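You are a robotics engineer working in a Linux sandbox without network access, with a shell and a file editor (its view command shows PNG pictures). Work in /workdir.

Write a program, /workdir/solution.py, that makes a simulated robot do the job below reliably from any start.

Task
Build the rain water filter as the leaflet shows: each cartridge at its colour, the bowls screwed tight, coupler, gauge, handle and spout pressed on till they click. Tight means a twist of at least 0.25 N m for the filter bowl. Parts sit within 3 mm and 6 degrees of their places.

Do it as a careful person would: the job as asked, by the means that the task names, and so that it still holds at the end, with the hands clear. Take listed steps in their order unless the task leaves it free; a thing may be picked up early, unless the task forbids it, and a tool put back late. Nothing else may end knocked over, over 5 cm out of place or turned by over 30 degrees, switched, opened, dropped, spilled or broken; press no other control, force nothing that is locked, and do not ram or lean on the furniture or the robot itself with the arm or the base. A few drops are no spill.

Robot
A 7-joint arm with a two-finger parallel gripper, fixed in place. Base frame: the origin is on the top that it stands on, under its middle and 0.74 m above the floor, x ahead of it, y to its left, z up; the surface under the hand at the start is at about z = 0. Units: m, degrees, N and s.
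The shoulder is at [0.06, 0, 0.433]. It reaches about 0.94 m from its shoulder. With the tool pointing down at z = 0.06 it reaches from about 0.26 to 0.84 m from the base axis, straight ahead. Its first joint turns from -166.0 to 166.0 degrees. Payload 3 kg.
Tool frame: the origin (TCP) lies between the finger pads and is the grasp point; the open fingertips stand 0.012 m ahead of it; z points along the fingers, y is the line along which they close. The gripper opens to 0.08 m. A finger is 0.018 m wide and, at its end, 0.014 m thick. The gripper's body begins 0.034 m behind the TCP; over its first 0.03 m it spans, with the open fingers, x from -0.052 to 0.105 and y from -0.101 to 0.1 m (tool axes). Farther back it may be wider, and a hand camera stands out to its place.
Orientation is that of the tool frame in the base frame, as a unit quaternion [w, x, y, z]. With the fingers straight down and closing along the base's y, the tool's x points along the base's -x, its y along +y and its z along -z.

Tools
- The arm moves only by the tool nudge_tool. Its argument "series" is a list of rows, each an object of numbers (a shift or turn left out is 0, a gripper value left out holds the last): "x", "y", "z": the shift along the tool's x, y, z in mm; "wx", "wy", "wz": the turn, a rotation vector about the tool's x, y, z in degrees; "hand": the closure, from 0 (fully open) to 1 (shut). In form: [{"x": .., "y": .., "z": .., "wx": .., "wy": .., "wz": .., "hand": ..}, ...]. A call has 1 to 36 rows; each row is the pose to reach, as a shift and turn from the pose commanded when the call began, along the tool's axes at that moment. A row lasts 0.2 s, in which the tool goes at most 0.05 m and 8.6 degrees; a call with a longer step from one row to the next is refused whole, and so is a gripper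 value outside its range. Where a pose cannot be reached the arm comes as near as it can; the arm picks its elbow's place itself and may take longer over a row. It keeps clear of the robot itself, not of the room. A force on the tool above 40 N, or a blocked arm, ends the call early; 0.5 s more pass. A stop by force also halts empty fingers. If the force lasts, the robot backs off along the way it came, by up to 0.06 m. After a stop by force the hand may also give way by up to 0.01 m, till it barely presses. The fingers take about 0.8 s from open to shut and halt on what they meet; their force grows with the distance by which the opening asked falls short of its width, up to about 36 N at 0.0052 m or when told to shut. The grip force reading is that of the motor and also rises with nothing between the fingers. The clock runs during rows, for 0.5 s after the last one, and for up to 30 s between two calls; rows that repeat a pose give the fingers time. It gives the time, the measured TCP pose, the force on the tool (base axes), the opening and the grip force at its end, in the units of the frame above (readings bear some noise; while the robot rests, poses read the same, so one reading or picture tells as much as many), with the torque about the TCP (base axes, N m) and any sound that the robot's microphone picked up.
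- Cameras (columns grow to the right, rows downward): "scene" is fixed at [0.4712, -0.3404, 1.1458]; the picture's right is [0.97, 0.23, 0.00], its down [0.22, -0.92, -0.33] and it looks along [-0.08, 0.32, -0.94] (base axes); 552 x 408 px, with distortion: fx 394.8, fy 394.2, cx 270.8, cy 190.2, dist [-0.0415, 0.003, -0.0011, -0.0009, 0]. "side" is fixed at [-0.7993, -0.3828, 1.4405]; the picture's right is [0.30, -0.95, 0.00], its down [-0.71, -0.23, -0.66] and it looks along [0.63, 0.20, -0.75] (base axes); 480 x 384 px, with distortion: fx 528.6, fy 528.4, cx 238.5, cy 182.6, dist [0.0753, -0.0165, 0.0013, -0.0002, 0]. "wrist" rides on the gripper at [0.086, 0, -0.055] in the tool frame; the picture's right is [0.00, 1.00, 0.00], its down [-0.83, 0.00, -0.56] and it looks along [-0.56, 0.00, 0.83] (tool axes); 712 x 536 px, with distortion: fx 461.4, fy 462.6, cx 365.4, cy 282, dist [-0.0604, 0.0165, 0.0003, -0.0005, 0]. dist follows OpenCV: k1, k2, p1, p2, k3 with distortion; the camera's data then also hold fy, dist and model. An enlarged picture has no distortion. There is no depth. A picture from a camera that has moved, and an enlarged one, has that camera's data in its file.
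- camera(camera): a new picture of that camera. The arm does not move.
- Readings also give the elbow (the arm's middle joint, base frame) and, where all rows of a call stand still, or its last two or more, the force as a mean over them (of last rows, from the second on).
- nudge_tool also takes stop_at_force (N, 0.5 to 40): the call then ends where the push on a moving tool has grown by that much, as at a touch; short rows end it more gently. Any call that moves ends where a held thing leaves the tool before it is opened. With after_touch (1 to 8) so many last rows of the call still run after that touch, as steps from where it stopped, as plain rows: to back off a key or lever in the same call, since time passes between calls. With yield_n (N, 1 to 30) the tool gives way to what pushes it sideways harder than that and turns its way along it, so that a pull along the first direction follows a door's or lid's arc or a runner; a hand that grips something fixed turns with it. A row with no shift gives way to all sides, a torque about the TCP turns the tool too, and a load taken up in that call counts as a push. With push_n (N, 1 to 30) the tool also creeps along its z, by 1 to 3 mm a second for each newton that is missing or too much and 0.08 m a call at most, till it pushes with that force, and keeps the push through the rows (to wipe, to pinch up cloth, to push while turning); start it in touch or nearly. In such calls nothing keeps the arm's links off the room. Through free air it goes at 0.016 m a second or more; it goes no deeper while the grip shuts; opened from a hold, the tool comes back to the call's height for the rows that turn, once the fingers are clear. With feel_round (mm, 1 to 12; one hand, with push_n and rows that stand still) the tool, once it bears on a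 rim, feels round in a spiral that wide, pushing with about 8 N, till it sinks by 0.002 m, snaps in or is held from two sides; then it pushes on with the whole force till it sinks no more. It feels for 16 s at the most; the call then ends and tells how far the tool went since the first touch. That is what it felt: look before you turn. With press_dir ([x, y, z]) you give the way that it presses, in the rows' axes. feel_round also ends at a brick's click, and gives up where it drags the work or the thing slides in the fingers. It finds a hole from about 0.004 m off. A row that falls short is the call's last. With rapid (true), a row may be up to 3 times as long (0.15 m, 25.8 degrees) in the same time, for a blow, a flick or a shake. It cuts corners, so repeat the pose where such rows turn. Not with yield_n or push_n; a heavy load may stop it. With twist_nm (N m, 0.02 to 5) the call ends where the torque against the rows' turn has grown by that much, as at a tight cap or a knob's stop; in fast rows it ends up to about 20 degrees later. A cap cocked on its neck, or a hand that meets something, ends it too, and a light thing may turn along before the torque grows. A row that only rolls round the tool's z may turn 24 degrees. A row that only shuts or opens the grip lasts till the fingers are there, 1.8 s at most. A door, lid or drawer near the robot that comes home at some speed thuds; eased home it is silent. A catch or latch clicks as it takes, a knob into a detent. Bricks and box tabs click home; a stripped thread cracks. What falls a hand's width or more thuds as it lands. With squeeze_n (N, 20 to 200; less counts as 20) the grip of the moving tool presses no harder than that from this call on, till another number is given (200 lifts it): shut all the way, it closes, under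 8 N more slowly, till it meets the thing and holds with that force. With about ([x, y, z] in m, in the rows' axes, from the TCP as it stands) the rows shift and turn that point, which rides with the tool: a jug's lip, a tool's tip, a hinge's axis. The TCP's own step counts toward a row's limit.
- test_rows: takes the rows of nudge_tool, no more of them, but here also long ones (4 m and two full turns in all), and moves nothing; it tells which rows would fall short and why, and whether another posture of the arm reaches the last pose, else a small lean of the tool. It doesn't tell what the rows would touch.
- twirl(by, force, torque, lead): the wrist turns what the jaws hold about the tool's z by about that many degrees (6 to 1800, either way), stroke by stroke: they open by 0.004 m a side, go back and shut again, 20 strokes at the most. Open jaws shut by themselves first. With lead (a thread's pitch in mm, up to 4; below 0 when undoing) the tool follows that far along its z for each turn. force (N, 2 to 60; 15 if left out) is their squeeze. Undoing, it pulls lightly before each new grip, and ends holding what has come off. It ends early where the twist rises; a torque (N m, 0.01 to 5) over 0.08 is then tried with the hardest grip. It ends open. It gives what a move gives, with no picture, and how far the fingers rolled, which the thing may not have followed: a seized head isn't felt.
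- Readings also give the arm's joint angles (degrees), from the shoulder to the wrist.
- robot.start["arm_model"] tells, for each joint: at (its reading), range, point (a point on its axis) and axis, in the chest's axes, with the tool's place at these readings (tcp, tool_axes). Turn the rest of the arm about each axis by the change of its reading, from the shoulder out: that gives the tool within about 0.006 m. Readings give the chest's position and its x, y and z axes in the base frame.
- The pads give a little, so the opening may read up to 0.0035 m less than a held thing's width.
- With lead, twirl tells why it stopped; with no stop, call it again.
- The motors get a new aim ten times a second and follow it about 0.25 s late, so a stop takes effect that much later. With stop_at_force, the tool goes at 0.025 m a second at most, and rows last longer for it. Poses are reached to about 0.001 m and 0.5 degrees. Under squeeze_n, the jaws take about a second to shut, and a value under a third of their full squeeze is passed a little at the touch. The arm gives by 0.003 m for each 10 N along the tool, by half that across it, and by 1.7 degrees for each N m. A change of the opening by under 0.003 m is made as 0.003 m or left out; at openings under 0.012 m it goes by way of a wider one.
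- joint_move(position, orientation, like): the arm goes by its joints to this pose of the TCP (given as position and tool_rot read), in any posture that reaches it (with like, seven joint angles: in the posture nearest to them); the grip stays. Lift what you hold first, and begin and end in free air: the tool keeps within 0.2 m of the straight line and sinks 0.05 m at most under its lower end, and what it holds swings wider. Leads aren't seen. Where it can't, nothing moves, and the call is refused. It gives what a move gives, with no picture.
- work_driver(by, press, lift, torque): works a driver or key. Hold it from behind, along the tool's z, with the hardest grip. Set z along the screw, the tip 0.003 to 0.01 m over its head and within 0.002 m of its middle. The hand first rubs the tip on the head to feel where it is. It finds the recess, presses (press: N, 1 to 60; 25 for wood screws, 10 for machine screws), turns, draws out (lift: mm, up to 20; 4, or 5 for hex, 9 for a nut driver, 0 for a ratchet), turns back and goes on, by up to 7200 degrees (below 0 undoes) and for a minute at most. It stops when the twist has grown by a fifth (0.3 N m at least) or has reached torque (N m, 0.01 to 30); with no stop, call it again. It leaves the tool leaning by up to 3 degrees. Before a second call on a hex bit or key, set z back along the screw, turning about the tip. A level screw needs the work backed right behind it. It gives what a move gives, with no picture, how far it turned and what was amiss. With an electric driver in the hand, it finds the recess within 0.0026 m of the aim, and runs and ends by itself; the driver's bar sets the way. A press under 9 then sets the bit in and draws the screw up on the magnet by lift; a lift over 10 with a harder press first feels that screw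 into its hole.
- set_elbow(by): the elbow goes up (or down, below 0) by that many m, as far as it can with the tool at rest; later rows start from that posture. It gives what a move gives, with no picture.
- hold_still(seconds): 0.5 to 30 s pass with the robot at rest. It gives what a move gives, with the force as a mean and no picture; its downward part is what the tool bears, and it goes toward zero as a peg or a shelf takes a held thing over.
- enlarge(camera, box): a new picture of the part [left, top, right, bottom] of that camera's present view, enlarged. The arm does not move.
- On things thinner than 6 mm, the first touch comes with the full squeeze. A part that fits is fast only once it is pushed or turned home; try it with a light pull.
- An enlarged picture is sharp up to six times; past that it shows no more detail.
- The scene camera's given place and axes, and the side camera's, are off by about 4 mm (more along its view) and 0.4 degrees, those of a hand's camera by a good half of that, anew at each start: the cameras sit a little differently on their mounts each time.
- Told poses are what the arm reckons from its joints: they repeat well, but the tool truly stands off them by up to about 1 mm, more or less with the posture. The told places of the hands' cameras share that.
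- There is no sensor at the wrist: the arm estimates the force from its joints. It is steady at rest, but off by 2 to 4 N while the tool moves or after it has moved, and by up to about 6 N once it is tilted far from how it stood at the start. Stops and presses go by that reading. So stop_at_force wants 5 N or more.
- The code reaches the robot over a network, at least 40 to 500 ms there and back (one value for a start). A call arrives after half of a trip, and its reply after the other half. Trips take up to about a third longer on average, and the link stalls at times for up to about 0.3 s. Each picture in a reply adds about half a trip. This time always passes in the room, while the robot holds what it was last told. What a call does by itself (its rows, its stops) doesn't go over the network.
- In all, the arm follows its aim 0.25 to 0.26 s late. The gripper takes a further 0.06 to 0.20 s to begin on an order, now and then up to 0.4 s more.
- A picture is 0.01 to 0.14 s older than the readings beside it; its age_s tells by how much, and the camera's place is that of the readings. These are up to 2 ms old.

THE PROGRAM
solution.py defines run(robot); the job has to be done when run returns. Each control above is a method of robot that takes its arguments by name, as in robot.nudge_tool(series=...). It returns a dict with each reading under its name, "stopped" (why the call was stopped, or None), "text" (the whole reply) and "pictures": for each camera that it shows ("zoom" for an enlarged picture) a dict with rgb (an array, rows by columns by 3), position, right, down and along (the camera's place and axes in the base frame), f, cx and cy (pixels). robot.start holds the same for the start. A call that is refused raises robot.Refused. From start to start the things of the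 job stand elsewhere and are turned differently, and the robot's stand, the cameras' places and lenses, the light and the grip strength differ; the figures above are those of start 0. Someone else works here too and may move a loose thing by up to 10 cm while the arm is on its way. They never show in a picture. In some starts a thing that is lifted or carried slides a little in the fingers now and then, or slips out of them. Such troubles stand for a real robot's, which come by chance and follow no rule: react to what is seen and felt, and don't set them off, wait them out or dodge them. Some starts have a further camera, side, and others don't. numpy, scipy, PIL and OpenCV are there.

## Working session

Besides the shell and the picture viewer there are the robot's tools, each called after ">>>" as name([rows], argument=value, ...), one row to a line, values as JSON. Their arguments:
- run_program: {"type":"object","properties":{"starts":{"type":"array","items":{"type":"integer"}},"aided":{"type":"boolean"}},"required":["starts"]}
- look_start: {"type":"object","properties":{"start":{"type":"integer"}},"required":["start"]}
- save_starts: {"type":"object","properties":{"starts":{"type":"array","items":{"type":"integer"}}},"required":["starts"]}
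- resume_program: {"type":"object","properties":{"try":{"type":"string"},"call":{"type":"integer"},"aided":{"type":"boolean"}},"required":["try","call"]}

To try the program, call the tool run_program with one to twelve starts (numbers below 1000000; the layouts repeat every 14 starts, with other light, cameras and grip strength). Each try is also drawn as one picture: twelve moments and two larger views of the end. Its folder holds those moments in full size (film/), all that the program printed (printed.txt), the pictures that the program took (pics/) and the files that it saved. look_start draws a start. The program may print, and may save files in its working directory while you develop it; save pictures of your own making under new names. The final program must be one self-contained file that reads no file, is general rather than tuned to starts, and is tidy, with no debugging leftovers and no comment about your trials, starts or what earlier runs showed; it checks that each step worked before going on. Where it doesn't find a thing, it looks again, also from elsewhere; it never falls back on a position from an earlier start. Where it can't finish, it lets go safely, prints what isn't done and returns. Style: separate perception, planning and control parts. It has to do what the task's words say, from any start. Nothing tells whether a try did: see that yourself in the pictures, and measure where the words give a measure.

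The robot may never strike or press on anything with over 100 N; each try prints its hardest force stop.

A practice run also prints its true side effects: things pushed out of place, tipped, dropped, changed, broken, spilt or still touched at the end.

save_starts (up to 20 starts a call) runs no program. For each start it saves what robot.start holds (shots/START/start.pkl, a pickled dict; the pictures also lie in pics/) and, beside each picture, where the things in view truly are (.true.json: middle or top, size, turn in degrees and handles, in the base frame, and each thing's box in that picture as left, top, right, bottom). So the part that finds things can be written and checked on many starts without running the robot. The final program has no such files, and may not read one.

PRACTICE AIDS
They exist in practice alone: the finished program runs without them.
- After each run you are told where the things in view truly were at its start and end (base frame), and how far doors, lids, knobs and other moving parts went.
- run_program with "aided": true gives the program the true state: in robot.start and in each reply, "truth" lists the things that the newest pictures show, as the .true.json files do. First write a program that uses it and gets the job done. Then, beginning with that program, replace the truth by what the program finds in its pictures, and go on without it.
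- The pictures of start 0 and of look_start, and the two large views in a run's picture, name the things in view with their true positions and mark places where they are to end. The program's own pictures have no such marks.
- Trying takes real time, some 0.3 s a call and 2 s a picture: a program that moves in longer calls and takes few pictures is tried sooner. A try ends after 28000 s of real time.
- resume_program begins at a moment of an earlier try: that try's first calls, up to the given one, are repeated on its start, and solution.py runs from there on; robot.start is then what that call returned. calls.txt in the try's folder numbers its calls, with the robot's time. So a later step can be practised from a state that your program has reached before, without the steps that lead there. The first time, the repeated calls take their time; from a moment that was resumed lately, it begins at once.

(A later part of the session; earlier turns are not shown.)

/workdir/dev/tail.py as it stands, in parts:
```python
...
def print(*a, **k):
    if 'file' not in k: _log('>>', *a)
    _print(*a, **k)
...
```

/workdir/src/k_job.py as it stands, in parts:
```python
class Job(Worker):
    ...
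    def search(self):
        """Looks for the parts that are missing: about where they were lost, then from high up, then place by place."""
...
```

View /tmp/m.png

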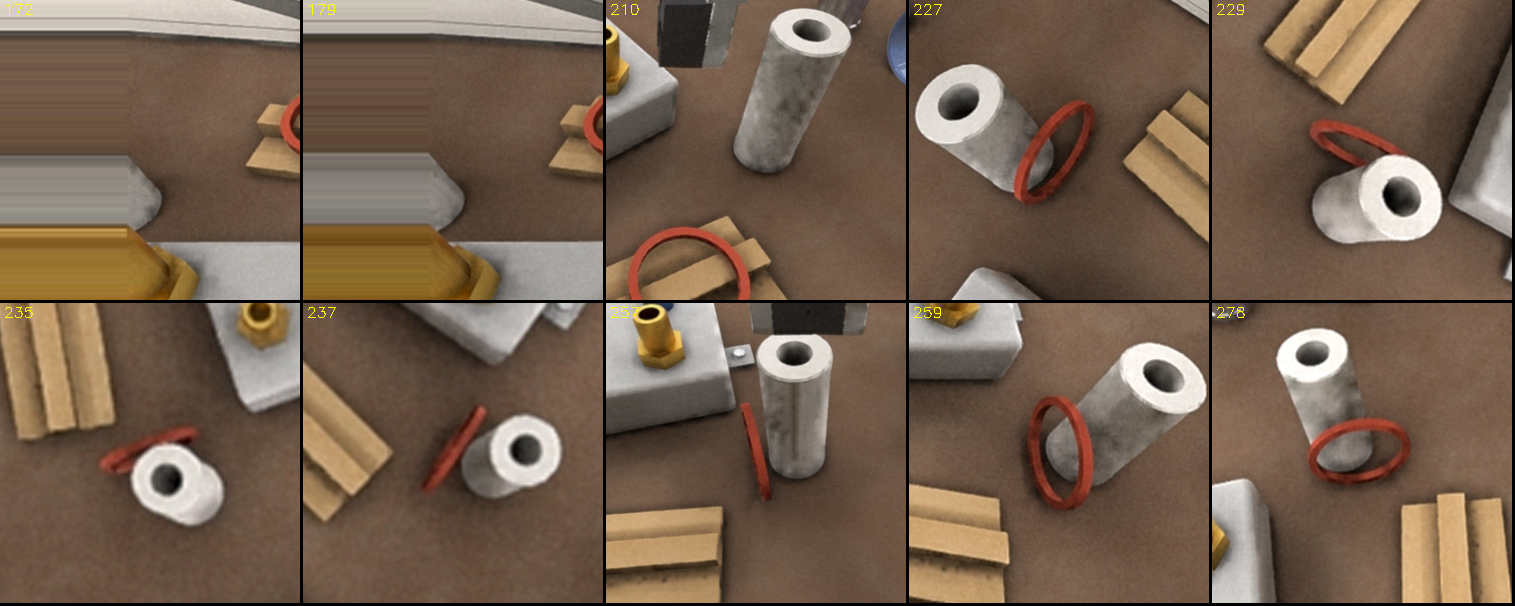

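```bash
cd /workdir; sed -n 1,125p src/f_find.py; cat src/e_fit.py | sed -n 1,136p | grep -v "^$" | head -125
```

```text
def colour_cast(views):
    """The light's tint: the one under which the most pixels are plain and the most are table."""
    tints = np.concatenate([view.tints()[::3, ::3].reshape(-1, 2) for view in views])
    cell, low = np.array([0.01, 0.003]), np.array([-1.0, -0.3])
    counts = ndimage.gaussian_filter(np.histogram2d(*((tints - low) / cell).T, np.arange(201) - 0.5)[0], 1.5)
    casts = np.mgrid[-25:35, -25:25].reshape(2, -1).T * cell
    plain, table = (ndimage.map_coordinates(counts, ((casts + View.TINTS[paint] - low) / cell).T, order=1)
                    for paint in (PLAIN, TABLE))
    return casts[(plain * table).argmax()]


class Cover:
    """What the known things take up of a view: how high they stand, and in which paints."""

    def __init__(self, view, things, table=None):
        self.view = view
        self.top = np.full(view.rgb.shape[:2], -1.0, np.float32)
        self.paints = np.zeros((len(View.TINTS),) + self.top.shape, np.uint8)
        if table is not None:
            on_table = np.zeros(self.top.shape, np.uint8)
            self._fill(on_table, table, 1, 0)
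            self.paints[:, on_table == 0] = 1
        hulls = [(paint, thing.pose(points)) for thing in things for paint, points in thing.kind.shape.hulls]
        for paint, points in sorted(hulls, key=lambda hull: hull[1][:, 2].max()):
            self._fill(self.top, points, points[:, 2].max(), 0.001)
            for alike in {PLAIN: (PLAIN, GLASS), GLASS: (PLAIN, GLASS, BLUE), BLUE: (PLAIN, GLASS, BLUE),
                          GREEN: (PLAIN, GREEN)}.get(paint, (paint,)):
                self._fill(self.paints[alike], points, 1, 0.003)
        for shape, pose in view.hand:
            for _, points in shape.hulls:
                self._fill(self.top, pose(points), 9.0, 0.003)

    def _fill(self, image, points, value, skin):
        points = points[(points - self.view.pose.p) @ self.view.pose.axis > 0.02]
        if len(points) > 2:
            hull = cv2.convexHull(np.round(self.view.project(points)).astype(np.int32))
            cv2.fillConvexPoly(image, hull, float(value))
            cv2.polylines(image, [hull], True, float(value), 1 + int(2 * skin / self.view.pixel_size(points.mean(0))))

    def evidence(self, pixels, heights, paints):
        """How well points at some pixels and heights show their paints, and whether the view can tell."""
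        row, column, inside = self.view.cells(pixels)
        telling = inside & (heights > self.top[row, column] - 0.004) & (self.paints[paints, row, column] == 0)
        return self.view.paints[paints, row, column] / np.float32(255), telling


class Plan:
    """The paints that some views show on a level plane: from -0.5 to 0.5, and 0 where none can tell."""

    CELL, CORNER, CELLS = 0.004, np.array([-0.5, -1.15]), (576, 450)

    def __init__(self, covers, height):
        rows, columns = np.indices(self.CELLS)
        points = np.dstack([np.dstack([columns, rows]) * self.CELL + self.CORNER, np.full(self.CELLS, height)])
        paints = np.arange(len(View.TINTS))[:, None, None]
        shown, telling = np.moveaxis([cover.evidence(cover.view.project(points), height, paints) for cover in covers], 1, 0)
        mean = ((shown - 0.5) * telling).sum(0) / np.maximum(telling.sum(0), 1)
        self.paints = ((mean + np.where(telling, shown - 0.5, mean).min(0)) / 2).astype(np.float32)

    def table_corners(self):
        """The rectangle of the table's size that has the robot's base well inside and holds the most bare table."""
        bare = cv2.resize(self.paints[TABLE], None, fx=0.5, fy=0.5, interpolation=cv2.INTER_AREA)
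        cell, best = 2 * self.CELL, (-np.inf, None)
        middles = np.dstack([*np.indices(bare.shape)[::-1] * cell + self.CORNER[:, None, None], 0 * bare])
        half = int(np.linalg.norm(TABLE_TOP[0]) / cell) + 1
        for R in (turn(Z, yaw) for yaw in np.arange(0, 180, 1.5)):
            outline = np.int32((TABLE_TOP @ R.T)[:, :2] / cell + half + 0.5)
            inside = cv2.fillConvexPoly(np.zeros((2 * half + 1,) * 2, np.float32), outline, 1.0)
            score = cv2.filter2D(bare, -1, inside / inside.sum(), borderType=cv2.BORDER_CONSTANT)
            score[(np.abs(middles @ R) > TABLE_TOP[2] - 0.11)[..., :2].any(-1)] = -1.0
            if score.max() > best[0]:
                best = (score.max(), TABLE_TOP @ R.T + middles.reshape(-1, 3)[score.argmax()])
        return best[1]

    def match(self, kind):
        """The pose at which the top of a big, flat thing best fits the plan."""
        points, normals, paints = kind.shape.surface(self.CELL / 2)
        order = [index for index in np.argsort(points[:, 2]) if normals[index, 2] > 0.7]
        half = int(kind.shape.size / self.CELL) + 6
        best = (-np.inf, None)
        for yaw in range(0, 360 // len(kind.twins), 3):
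            top = np.full((2 * half + 1,) * 2, -1)
            columns, rows = np.round(points[order] @ turn(Z, yaw).T / self.CELL + half).astype(int).T[:2]
            top[rows, columns] = paints[order]
            halo = ndimage.binary_dilation(top >= 0, iterations=5) & ~ndimage.binary_dilation(top >= 0)
            score = 0.0
            for paint in np.unique(paints):
                weights = (top == paint) / (top == paint).sum()
                weights = weights - halo / halo.sum() if paint == kind.paint else 0.3 * weights
                score = score + cv2.filter2D(self.paints[paint], -1, weights, borderType=cv2.BORDER_CONSTANT)
            if score.max() > best[0]:
                row, column = np.unravel_index(score.argmax(), score.shape)
                best = (score.max(), Pose([*(np.array([column, row]) * self.CELL + self.CORNER), 0], turn(Z, yaw)))
        return best


class PaintSearch:
    """Looks for things of a kind: poses at which its paints fill its outline and end there."""

    def __init__(self, kind, covers, random):
        self.kind, self.covers, self.random = kind, covers, random
        points, normals, paints = kind.shape.surface(kind.shape.size / 24)
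        rank = self.random.random(len(points)) * np.bincount(paints)[paints] ** 0.6
        some = np.argsort(rank)[:220]
        self.points, self.normals, self.paints = points[some], normals[some], paints[some]
        self.halo = 0.001 + 0.03 * kind.shape.size

    def scores(self, R, p):
        """A score up to 1 for each pose, and how many views' worth of evidence it rests on."""
        points = self.points @ R.transpose(0, 2, 1) + p[:, None]
        normals = self.normals @ R.transpose(0, 2, 1)
        outward = circle(1.0, 0.35)[:, :2]
        sums = np.zeros((4, len(p)))
        for cover in self.covers:
            view = cover.view
            near = np.flatnonzero(view.contains(view.project(points[:, :8])).any(1))
            pixels, heights, sight = view.project(points[near]), points[near, :, 2], view.pose.p - p[near]
            area = np.maximum(np.einsum("hni,hi->hn", normals[near], sight), 0) + 1e-9
            shown, telling = cover.evidence(pixels, heights, self.paints)
            weight = telling * area / area.sum(1, keepdims=True)
            sums[:2, near] += [(weight * shown).sum(1), weight.sum(1)]
            rim = np.arange(len(near))[:, None], (pixels @ outward.T).argmax(1)
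            halo = 1.5 + self.halo * view.focal[0] / np.linalg.norm(sight, axis=1)
            shown, telling = cover.evidence(pixels[rim] + halo[:, None, None] * outward, heights[rim], self.kind.paint)
            sums[2:, near] += [(telling * shown).mean(1), telling.mean(1)]
class Fit:
    """A fitted pose and the share of its edges that the pictures bear out."""
    def __init__(self, pose, support):
        self.pose, self.support = pose, support
class Sighting:
    """How far the edges in a view lie from those of a shape at some pose (metres, at the shape)."""
    FAINT = 0.02  # edge strength that counts half
    def __init__(self, view, shape, pose, screens, window):
        self.points, pixels, normals = view.outline(shape, pose, screens)
        scale = view.pixel_size(pose(shape.centre))
        sigma = max(window / scale, 0.8)
        reach = int(2.5 * sigma) + 2
        profile = view.edge_profiles(pixels, normals, reach)
        middle = profile[:, 1:-1]
        peak = (middle >= profile[:, :-2]) & (middle > profile[:, 2:])
        merit = peak * middle / (middle + 3 * self.FAINT) * np.exp(-0.5 * (np.arange(1 - reach, reach) / sigma) ** 2)
        rows, pick = np.arange(len(pixels)), merit.argmax(1) + 1
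        before, top, after = (profile[rows, pick + k] for k in (-1, 0, 1))
        fraction = np.clip(0.5 * (after - before) / np.maximum(2 * top - before - after, 1e-6), -0.5, 0.5)
        self.miss, self.sigma = (pick - reach + fraction) * scale, sigma * scale
        self.strength = (merit.max(1) > 0) * top ** 2 / (top ** 2 + self.FAINT ** 2)
        self.slope = np.column_stack([((view.project(self.points + 1e-4 * way) - pixels) * normals).sum(1)
                                      for way in np.eye(3)]) * scale / 1e-4
    def jacobian(self, frame):
        """How the edges move for shifts along, and turns about, the axes of a frame."""
        return np.hstack([self.slope @ frame.R, np.cross(self.points - frame.p, self.slope) @ frame.R])
    def trust(self, moved):
        return self.strength * np.exp(-0.5 * ((self.miss - moved) / self.sigma) ** 2)
def doubt(shifts, turns):
    """Six spreads, from those of three shifts and of three turns in degrees. Zero holds one fast."""
    return np.concatenate([np.broadcast_to(shifts, 3), np.radians(np.broadcast_to(turns, 3))]) + 1e-9
def best_step(sightings, jacobians, offset, spread):
    """The robust least-squares step that meets the edges, for an offset that has a known spread."""
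    step = np.zeros(len(offset))
    for _ in range(4):
        information, pull = np.eye(len(offset)), -offset / spread
        for sighting, jacobian in zip(sightings, jacobians):
            weight = sighting.trust(jacobian @ step) * min(1.0, 60 / max(len(jacobian), 1)) / (0.6 * sighting.sigma) ** 2
            scaled = jacobian * spread
            information += scaled.T @ (scaled * weight[:, None])
            pull += scaled.T @ (sighting.miss * weight)
        step = np.linalg.solve(information, pull) * spread
    return step
def moved(pose, frame, offset):
    """A pose after three shifts along, and three turns (radians) about, the axes of a frame."""
    return pose.turned(Rotation.from_rotvec(frame.R @ offset[3:]).as_matrix(), frame.p).shifted(frame.R @ offset[:3])
class EdgeFitter:
    """Moves a shape till its edges lie on those of some views.
    The spread is the doubt of the first guess, in a frame: by default the base's axes at the shape's middle.
    The screens are (shape, pose) pairs that may hide it; with less than a share of it seen, its support drops.
    """
    def __init__(self, views, shape, guess, spread, frame=None, screens=(), least_seen=0.6):
        self.shape, self.guess, self.spread, self.screens, self.least_seen = shape, guess, spread, screens, least_seen
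        self.frame = frame or Pose(guess(shape.centre))
        self.views = [view for view in views if view.contains(view.project(guess(shape.corners))).any()
                      or view.contains(view.project(guess(shape.centre)))]
    def search(self, tries):
        """The offset, within the spread, at which the most edges are met: a shrinking random search."""
        random = np.random.default_rng(0)
        best, width = np.zeros(6), 1.6 * self.spread
        for blur in (0.0012, 0.0008, 0.0005):
            pose = moved(self.guess, self.frame, best)
            offsets = np.vstack([np.zeros(6), random.uniform(-1.3, 1.3, (tries, 6)) * width])
            turns = Rotation.from_rotvec(offsets[:, 3:] @ self.frame.R.T).as_matrix()
            pivot = self.frame(best[:3])
            score = -0.006 * (((best + offsets) / self.spread) ** 2)[:, self.spread > 1e-8].sum(1)
            for view in self.views:
                points, _, normals = view.outline(self.shape, pose, self.screens)
                if len(points) < 8:
                    continue
                some = random.permutation(len(points))[:250]
                shifted = (points[some] - pivot) @ turns.transpose(0, 2, 1) + self.frame(best[:3] + offsets[:, None, :3])
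                strength = view.edge_strength(view.project(shifted), normals[some], blur / view.pixel_size(pose.p))
                score += (strength / (strength + Sighting.FAINT)).mean(1) / len(self.views)
            best, width = best + offsets[score.argmax()], width * 0.33
        return best
    def refine(self, offset, windows=(0.0008, 0.0005, 0.0003, 0.0002)):
        for window in windows:
            pose = moved(self.guess, self.frame, offset)
            sightings = [Sighting(view, self.shape, pose, self.screens, window) for view in self.views]
            count = sum(len(sighting.miss) for sighting in sightings)
            if count < 12:
                return Fit(pose, 0.0)
            jacobians = [sighting.jacobian(Pose(self.frame(offset[:3]), self.frame.R)) for sighting in sightings]
            step = best_step(sightings, jacobians, offset, self.spread)
            offset = offset + step
        met = sum(sighting.trust(jacobian @ step).sum() for sighting, jacobian in zip(sightings, jacobians))
        unscreened = sum(len(view.outline(self.shape, pose)[0]) for view in self.views) if self.screens else 0
        return Fit(moved(self.guess, self.frame, offset), met / (max(count, self.least_seen * unscreened) + 6))
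    def run(self, tries=1500):
        """The better of a fit from the guess and one from a search about it."""
        fits = [self.refine(np.zeros(6))] + ([self.refine(self.search(tries))] if tries else [])
        return max(fits, key=lambda fit: fit.support)
def fit_mount(views, things, spread):
    """Corrects the views' cameras alike, together with some things that stand level; returns the correction."""
    spread = np.concatenate([spread] + [doubt((0.005, 0.005, 0), (0, 0, 2))] * len(things))
    offset, cameras, guesses = np.zeros(len(spread)), [view.pose for view in views], [thing.pose for thing in things]
    for window in (0.004, 0.003, 0.002, 0.0015, 0.001, 0.0007, 0.0005, 0.0003, 0.0002):
        sightings, jacobians = [], []
        for view, (index, thing) in itertools.product(views, enumerate(things, 1)):
            screens = [other.body for other in things if other is not thing]
            sightings.append(Sighting(view, *thing.body, screens, window))
            jacobians.append(np.zeros((len(sightings[-1].miss), len(spread))))
            jacobians[-1][:, :6] = -sightings[-1].jacobian(view.pose)
            jacobians[-1][:, 6 * index:6 * index + 6] = sightings[-1].jacobian(Pose(thing.pose.p))
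        offset += best_step(sightings, jacobians, offset, spread)
        correction = moved(Pose(), Pose(), offset[:6])
        for view, camera in zip(views, cameras):
            view.pose = camera @ correction
        for thing, guess, own in zip(things, guesses, offset[6:].reshape(-1, 6)):
            thing.pose = moved(guess, Pose(guess.p), own)
    return correction
```

```bash
cd /workdir; sed -n 125,190p src/f_find.py; cat dev/build.py; cat dev/tail.py 2>/dev/null | head -90
```

```text
            sums[2:, near] += [(telling * shown).mean(1), telling.mean(1)]
        return (sums[0] - sums[2] * (sums[1] + 0.1) / (sums[3] + 0.1)) / (sums[1] + 0.15), sums[1]

    def score(self, pose):
        return tuple(float(value[0]) for value in self.scores(pose.R[None], pose.p[None]))

    def proposals(self, rests, level, allowed, count):
        """Resting poses that put some point of the thing on an unexplained pixel of its paint."""
        own = self.points[self.paints == self.kind.paint]
        found = [(np.zeros((0, 3, 3)), np.zeros((0, 3)))]
        for cover in self.covers:
            free = (cover.view.paints[self.kind.paint] > 150) & (cover.paints[self.kind.paint] == 0) & (cover.top < 1)
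            free = cv2.morphologyEx(free.astype(np.uint8), cv2.MORPH_OPEN, np.ones((2, 2), np.uint8))
            pixels = np.argwhere(free)[:, ::-1].astype(float)
            pixels = pixels[allowed(cover.view.at_height(pixels, self.kind.shape.size / 4), self.kind.shape.size)]
            if len(pixels) == 0:
                continue
            pixels = self.random.choice(pixels, min(count // len(self.covers), 3 * len(pixels)))
            rest = self.random.integers(len(rests), size=len(pixels))
            yaws = Rotation.from_rotvec(np.outer(self.random.uniform(0, 2 * np.pi, len(pixels)), Z)).as_matrix()
            R = yaws @ np.array([pose.R for pose in rests])[rest]
            foot = np.array([pose.p[2] for pose in rests])[rest]
            arm = np.einsum("hij,hj->hi", R, self.random.choice(own, len(pixels)))
            p = cover.view.at_height(pixels, foot + arm[:, 2]) - arm
            p = cover.view.at_height(pixels, level(p + R @ self.kind.shape.centre) + foot + arm[:, 2]) - arm
            keep = allowed(p + R @ self.kind.shape.centre, 0.0)
            found.append((R[keep], p[keep]))
        return joined(found)

    def polish(self, pose, reach=0.3):
        """Slides and turns a pose on its top to the best score near it."""
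        best, width = -1.0, reach
        for _ in range(5):
            moves = np.vstack([np.zeros(4), self.random.normal(size=(40, 4)) * width])
            moves *= [self.kind.shape.size / 2, self.kind.shape.size / 2, 0.006 * (pose.p[2] > 0.012), 1.0]
            turns = Rotation.from_rotvec(np.outer(moves[:, 3], Z)).as_matrix()
            centre = pose(self.kind.shape.centre)
            R, p = turns @ pose.R, centre + turns @ (pose.p - centre) + moves[:, :3]
            scores = self.scores(R, p)[0]
            best, pose, width = scores.max(), Pose(p[scores.argmax()], R[scores.argmax()]), 0.55 * width
        return best, pose

    def run(self, allowed, level, seeds, keep, count=2400):
        """Distinct (score, pose) pairs, the best first. The seeds are poses that are likely anyway."""
        R, p = joined([self.proposals(self.kind.rests, level, allowed, count),
                       *[(pose.R[None], pose.p[None]) for pose in seeds]])
        if len(p) == 0:
            return []
        scores, centres = self.scores(R, p)[0], p + R @ self.kind.shape.centre
        found = []
        while len(found) < keep and scores.max() > 0.1:
            best = scores.argmax()
            found.append(self.polish(Pose(p[best], R[best])))
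            near = np.linalg.norm(centres - centres[best], axis=1) < self.kind.shape.size
            alike = (R[:, :, 2] @ R[best][:, 2] > 0.85) & (self.kind.round | (R[:, :, 0] @ R[best][:, 0] > 0.7))
            scores[near] -= 0.1
            scores[near & alike] = -1.0
        return sorted(found, key=lambda pair: -pair[0])


"""build.py final | dev [until=NAME] [resume=runs/X/state_N.pkl] [extra=file]"""
import pickle,sys,glob,base64,re
o=dict(a.split('=',1) for a in sys.argv[2:]); s=''.join(open(f).read().rstrip('\n')+'\n\n\n' for f in sorted(glob.glob('/workdir/src/*.py'))).rstrip('\n')+'\n'
if sys.argv[1]=='dev':
    r=(int(re.search(r'state_(\d+)',o['resume']).group(1)),base64.b64encode(open(o['resume'],'rb').read()).decode(),base64.b64encode(pickle.dumps({k:v for k,v in pickle.load(open('/workdir/shots/5/start.pkl','rb')).items() if k in('arm_model','chest position')})).decode()) if 'resume' in o else None
    s+=open('/workdir/dev/tail.py').read()+'UNTIL=%r\nRESUME=%r\n'%(o.get('until'),r)+(open(o['extra']).read() if 'extra' in o else '')
open('/workdir/solution.py','w').write(s); compile(s,'s','exec')


# ---- development only ----
import pickle, io, time, traceback, base64, sys
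np.set_printoptions(suppress=True, linewidth=200, precision=4)
_NAMED = {k.name: k for k in list(globals().values()) if isinstance(k, Kind)}
_NAMED.update({"seat " + s.name: s for step in LEAFLET for s in step})
_NAMED.update({k: v for k, v in list(globals().items()) if isinstance(v, type) and v.__module__ == Pose.__module__})
_IDS = {id(v): k for k, v in _NAMED.items()}
class _P(pickle.Pickler):
    def persistent_id(s, o): return _IDS.get(id(o))
class _U(pickle.Unpickler):
    def persistent_load(s, k): return _NAMED[k]
def _dumps(o):
    f = io.BytesIO(); _P(f).dump(o); return f.getvalue()
def _loads(b): return _U(io.BytesIO(b)).load()
class Spy:
    def __init__(s, robot, first=0): s.robot = robot; s.Refused = robot.Refused; s.n = first; s.start = robot.start; s.f = open('calls.pkl', 'wb'); s.t0 = time.time()
    def __getattr__(s, name):
        def f(**kw):
            s.n += 1
            try: r = getattr(s.robot, name)(**kw)
            except s.Refused as e:
                pickle.dump((s.n, name, kw, {'refused': str(e)}), s.f); _log('refused', name, str(e)[:80]); raise
            q = dict(r)
            if name == 'enlarge':
                z = dict(r['pictures']['zoom']); z['rgb'] = cv2.imencode('.png', z['rgb'])[1].tobytes(); q['pictures'] = {'zoom': z}
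            pickle.dump((s.n, name, kw, q), s.f); s.f.flush()
            if r.get('stopped') or r.get('heard'): _log(name, 'STOP', str(r.get('stopped'))[:70], r.get('heard'), 'F', r.get('ft_force'), 'p', r.get('position'))
            return r
        return f
_S = {}
def _log(*a):
    if 'spy' in _S: print('%4d %4.0f' % (_S['spy'].n, time.time() - _S['spy'].t0), *a, file=_S['log'], flush=True)
_print = print
def print(*a, **k):
    if 'file' not in k: _log('>>', *a)
    _print(*a, **k)
def _trace(owner, name, show):
    inner = owner[name] if isinstance(owner, dict) else getattr(owner, name)
    def f(*a, **k):
        r = inner(*a, **k)
        try: _log(name, show(r, *a, **k))
        except Exception as e: _log(name, 'show failed', e)
        return r
    owner.__setitem__(name, f) if isinstance(owner, dict) else setattr(owner, name, f)
def _d(a, b):
    d = a.inverse() @ b; return '%s %s' % ((d.p * 1000).round(1), rotation_vector(d.R).round(1))
def _st(s): return s and 'cost %.1f tilt %.0f w %.0f pitch %.0f p %s q %s' % (s.cost, angle_between(s.tool.axis, -Z), s.grasp.width * 1000, s.grasp.pitch, (s.tool.p * 1000).round(), s.posture.round())
_trace(globals(), 'fit_held', lambda r, v, p, t: '%s %.2f d %s %s' % (p.kind.name, r.support, ((r.pose.p - p.pose.p) @ t.R * 1000).round(1), (rotation_vector(r.pose.R @ p.pose.R.T) @ t.R).round(1)))
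_trace(Scene, 'correction', lambda r, s, v, t, p, h=None: '%s %s %s' % (t.kind.name, ((r(p) - p) * 1000).round(2), rotation_vector(r.R).round(2)))
_trace(Scene, 'find_again', lambda r, s, v, p, th: '%s %s' % (p.kind.name, r and '%s d %s tilt %.0f' % ((r.p * 1000).round(1), ((r.p - p.pose.p) * 1000).round(1), angle_between(r.axis, Z))))
_trace(Scene, 'calibrate', lambda r, s, *a: _d(Pose(), r) + ' manifold %s %.2f' % (s.manifold.pose.p, bearing(s.manifold.pose.R[:, 0])))
_trace(Scene, 'find_parts', lambda r, s, v: 'missing %s' % [k.name for k in s.missing()])
_trace(Scene, 'height_at', lambda r, s, v, p, *a: '%s %s' % (p.kind.name, r and round(r * 1000, 1)))
_trace(Scene, 'study', lambda r, s, v, t: '%s %s doubt %s shade %.2f' % (t.kind.name, (t.centre * 1000).round(), t.doubtful, t.shade))
_trace(Hand, 'twist', lambda r, s, st, ax, a, *b, **k: '%.0f %s Tz %.2f F %s off %s' % (a, r, s.reading['torque'][2], s.force, ((s.tool.p - ax)[:2] * 1000).round(1)))
_trace(Worker, 'enter', lambda r, s, st: _st(st))
_trace(Hand, 'shut', lambda r, s, *a: 'gap %.1f force %s' % (s.gap * 1000, s.reading['grip_force']))
_trace(Hand, 'press', lambda r, s, free, limit, floor, *a: 'limit %s load %s over floor %.1f' % (limit, (s.force - free).round(1), (s.tool.p[2] - floor) * 1000))
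_look = Worker.look
def _look2(s):
    v = _look(s); pickle.dump((s.hand.robot.n, _dumps(_state(s))), _S['looks']); _S['looks'].flush(); return v
Worker.look = _look2
def _state(job): return {k: v for k, v in job.__dict__.items() if k != 'hand'}
_attempt = Job.attempt
def _attempt2(s, name, *a):
    import resource; _log('=====', name, '[%d MB]' % (resource.getrusage(0).ru_maxrss // 1024)); open('state_%04d.pkl' % s.hand.robot.n, 'wb').write(_dumps(_state(s)))
    if UNTIL and name.startswith(UNTIL): s.finish = lambda: None; raise SystemExit
    return _attempt(s, name, *a)
Job.attempt = _attempt2
_init = Job.__init__
def _init2(s, robot):
    if RESUME: robot.start = dict(_loads(base64.b64decode(RESUME[2])), **robot.start)
    _init(s, robot)
    if RESUME: s.__dict__.update(_loads(base64.b64decode(RESUME[1]))); s.hand.call('hold_still', seconds=0.5)
Job.__init__ = _init2
_run = run
def run(robot):
    _S.update(spy=Spy(robot, RESUME[0] if RESUME else 0), log=open('log.txt', 'w'), looks=open('looks.pkl', 'wb'))
    try: _run(_S['spy'])
    except SystemExit: pass
    except Exception: print(traceback.format_exc()[-900:])
    _log('end')
```

```bash
cd /workdir; cat > /tmp/a.py <<'E'
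import glob,re
for f in sorted(glob.glob('/workdir/runs/03[2-7]*/log.txt')):
    L=open(f).read().split('\n'); n=sum('shut gap' in l and 'force 2' in l or 'force 3' in l for l in L)
    for i,l in enumerate(L):
        if 'slipped out' in l:
            kind=l.split('>> ')[1].split(':')[0].split()[0]
            pre=[x for x in L[:i] if 'find_again' in x][-1]; kind=pre.split()[3]
            post=next((x for x in L[i:] if 'study '+kind in x),'-')
            since=[x.split()[2] for x in L[L.index(pre)+1:i]]
            print(f[14:25],kind,re.search(r'\[.*?\]',pre).group(0) if '[' in pre else '', '->',post[10:60],since[-5:])
E
python /tmp/a.py; for f in runs/03[67]*/log.txt; do echo -n "$(echo $f | cut -c6-16):$(grep -c 'slipped out' $f) "; done
```

```text
036_start45 seal [347.5 208.8  16.2] -> study seal [346. 210.  18.] doubt False shade 0.00 ['shut', 'nudge_tool']
037_start42 seal [578.3  40.2  15.5] -> study seal [591. 141.   2.] doubt True shade 0.00 ['shut', 'joint_move']
037_start44 seal [368.3 266.5  16. ] -> study seal [323. 378.   2.] doubt True shade 0.00 ['nudge_tool', 'shut', 'joint_move']
037_start45 seal [340.7  19.1  16. ] -> study seal [ 533. -248.    2.] doubt False shade 0 ['shut', 'joint_move']
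037_start45 seal [ 533.4 -247.6    0. ] -> study seal [ 530. -252.    2.] doubt False shade 0 ['shut', 'nudge_tool']
037_start45 coupler [ 231.4 -242.6   24.9] -> study coupler [ 223. -227.   61.] doubt True shade ['shut', 'nudge_tool']
037_start53 plug [ 357.7 -392.6    3.9] -> study plug [ 218. -292.   13.] doubt True shade 0. ['shut', 'joint_move']
036_start42:0 036_start43:0 036_start44:0 036_start45:1 036_start46:0 036_start48:0 036_start49:0 036_start50:0 036_start51:0 036_start52:0 036_start53:0 036_start54:0 037_start42:1 037_start44:1 037_start45:3 037_start48:0 037_start53:1 037_start54:0 
```

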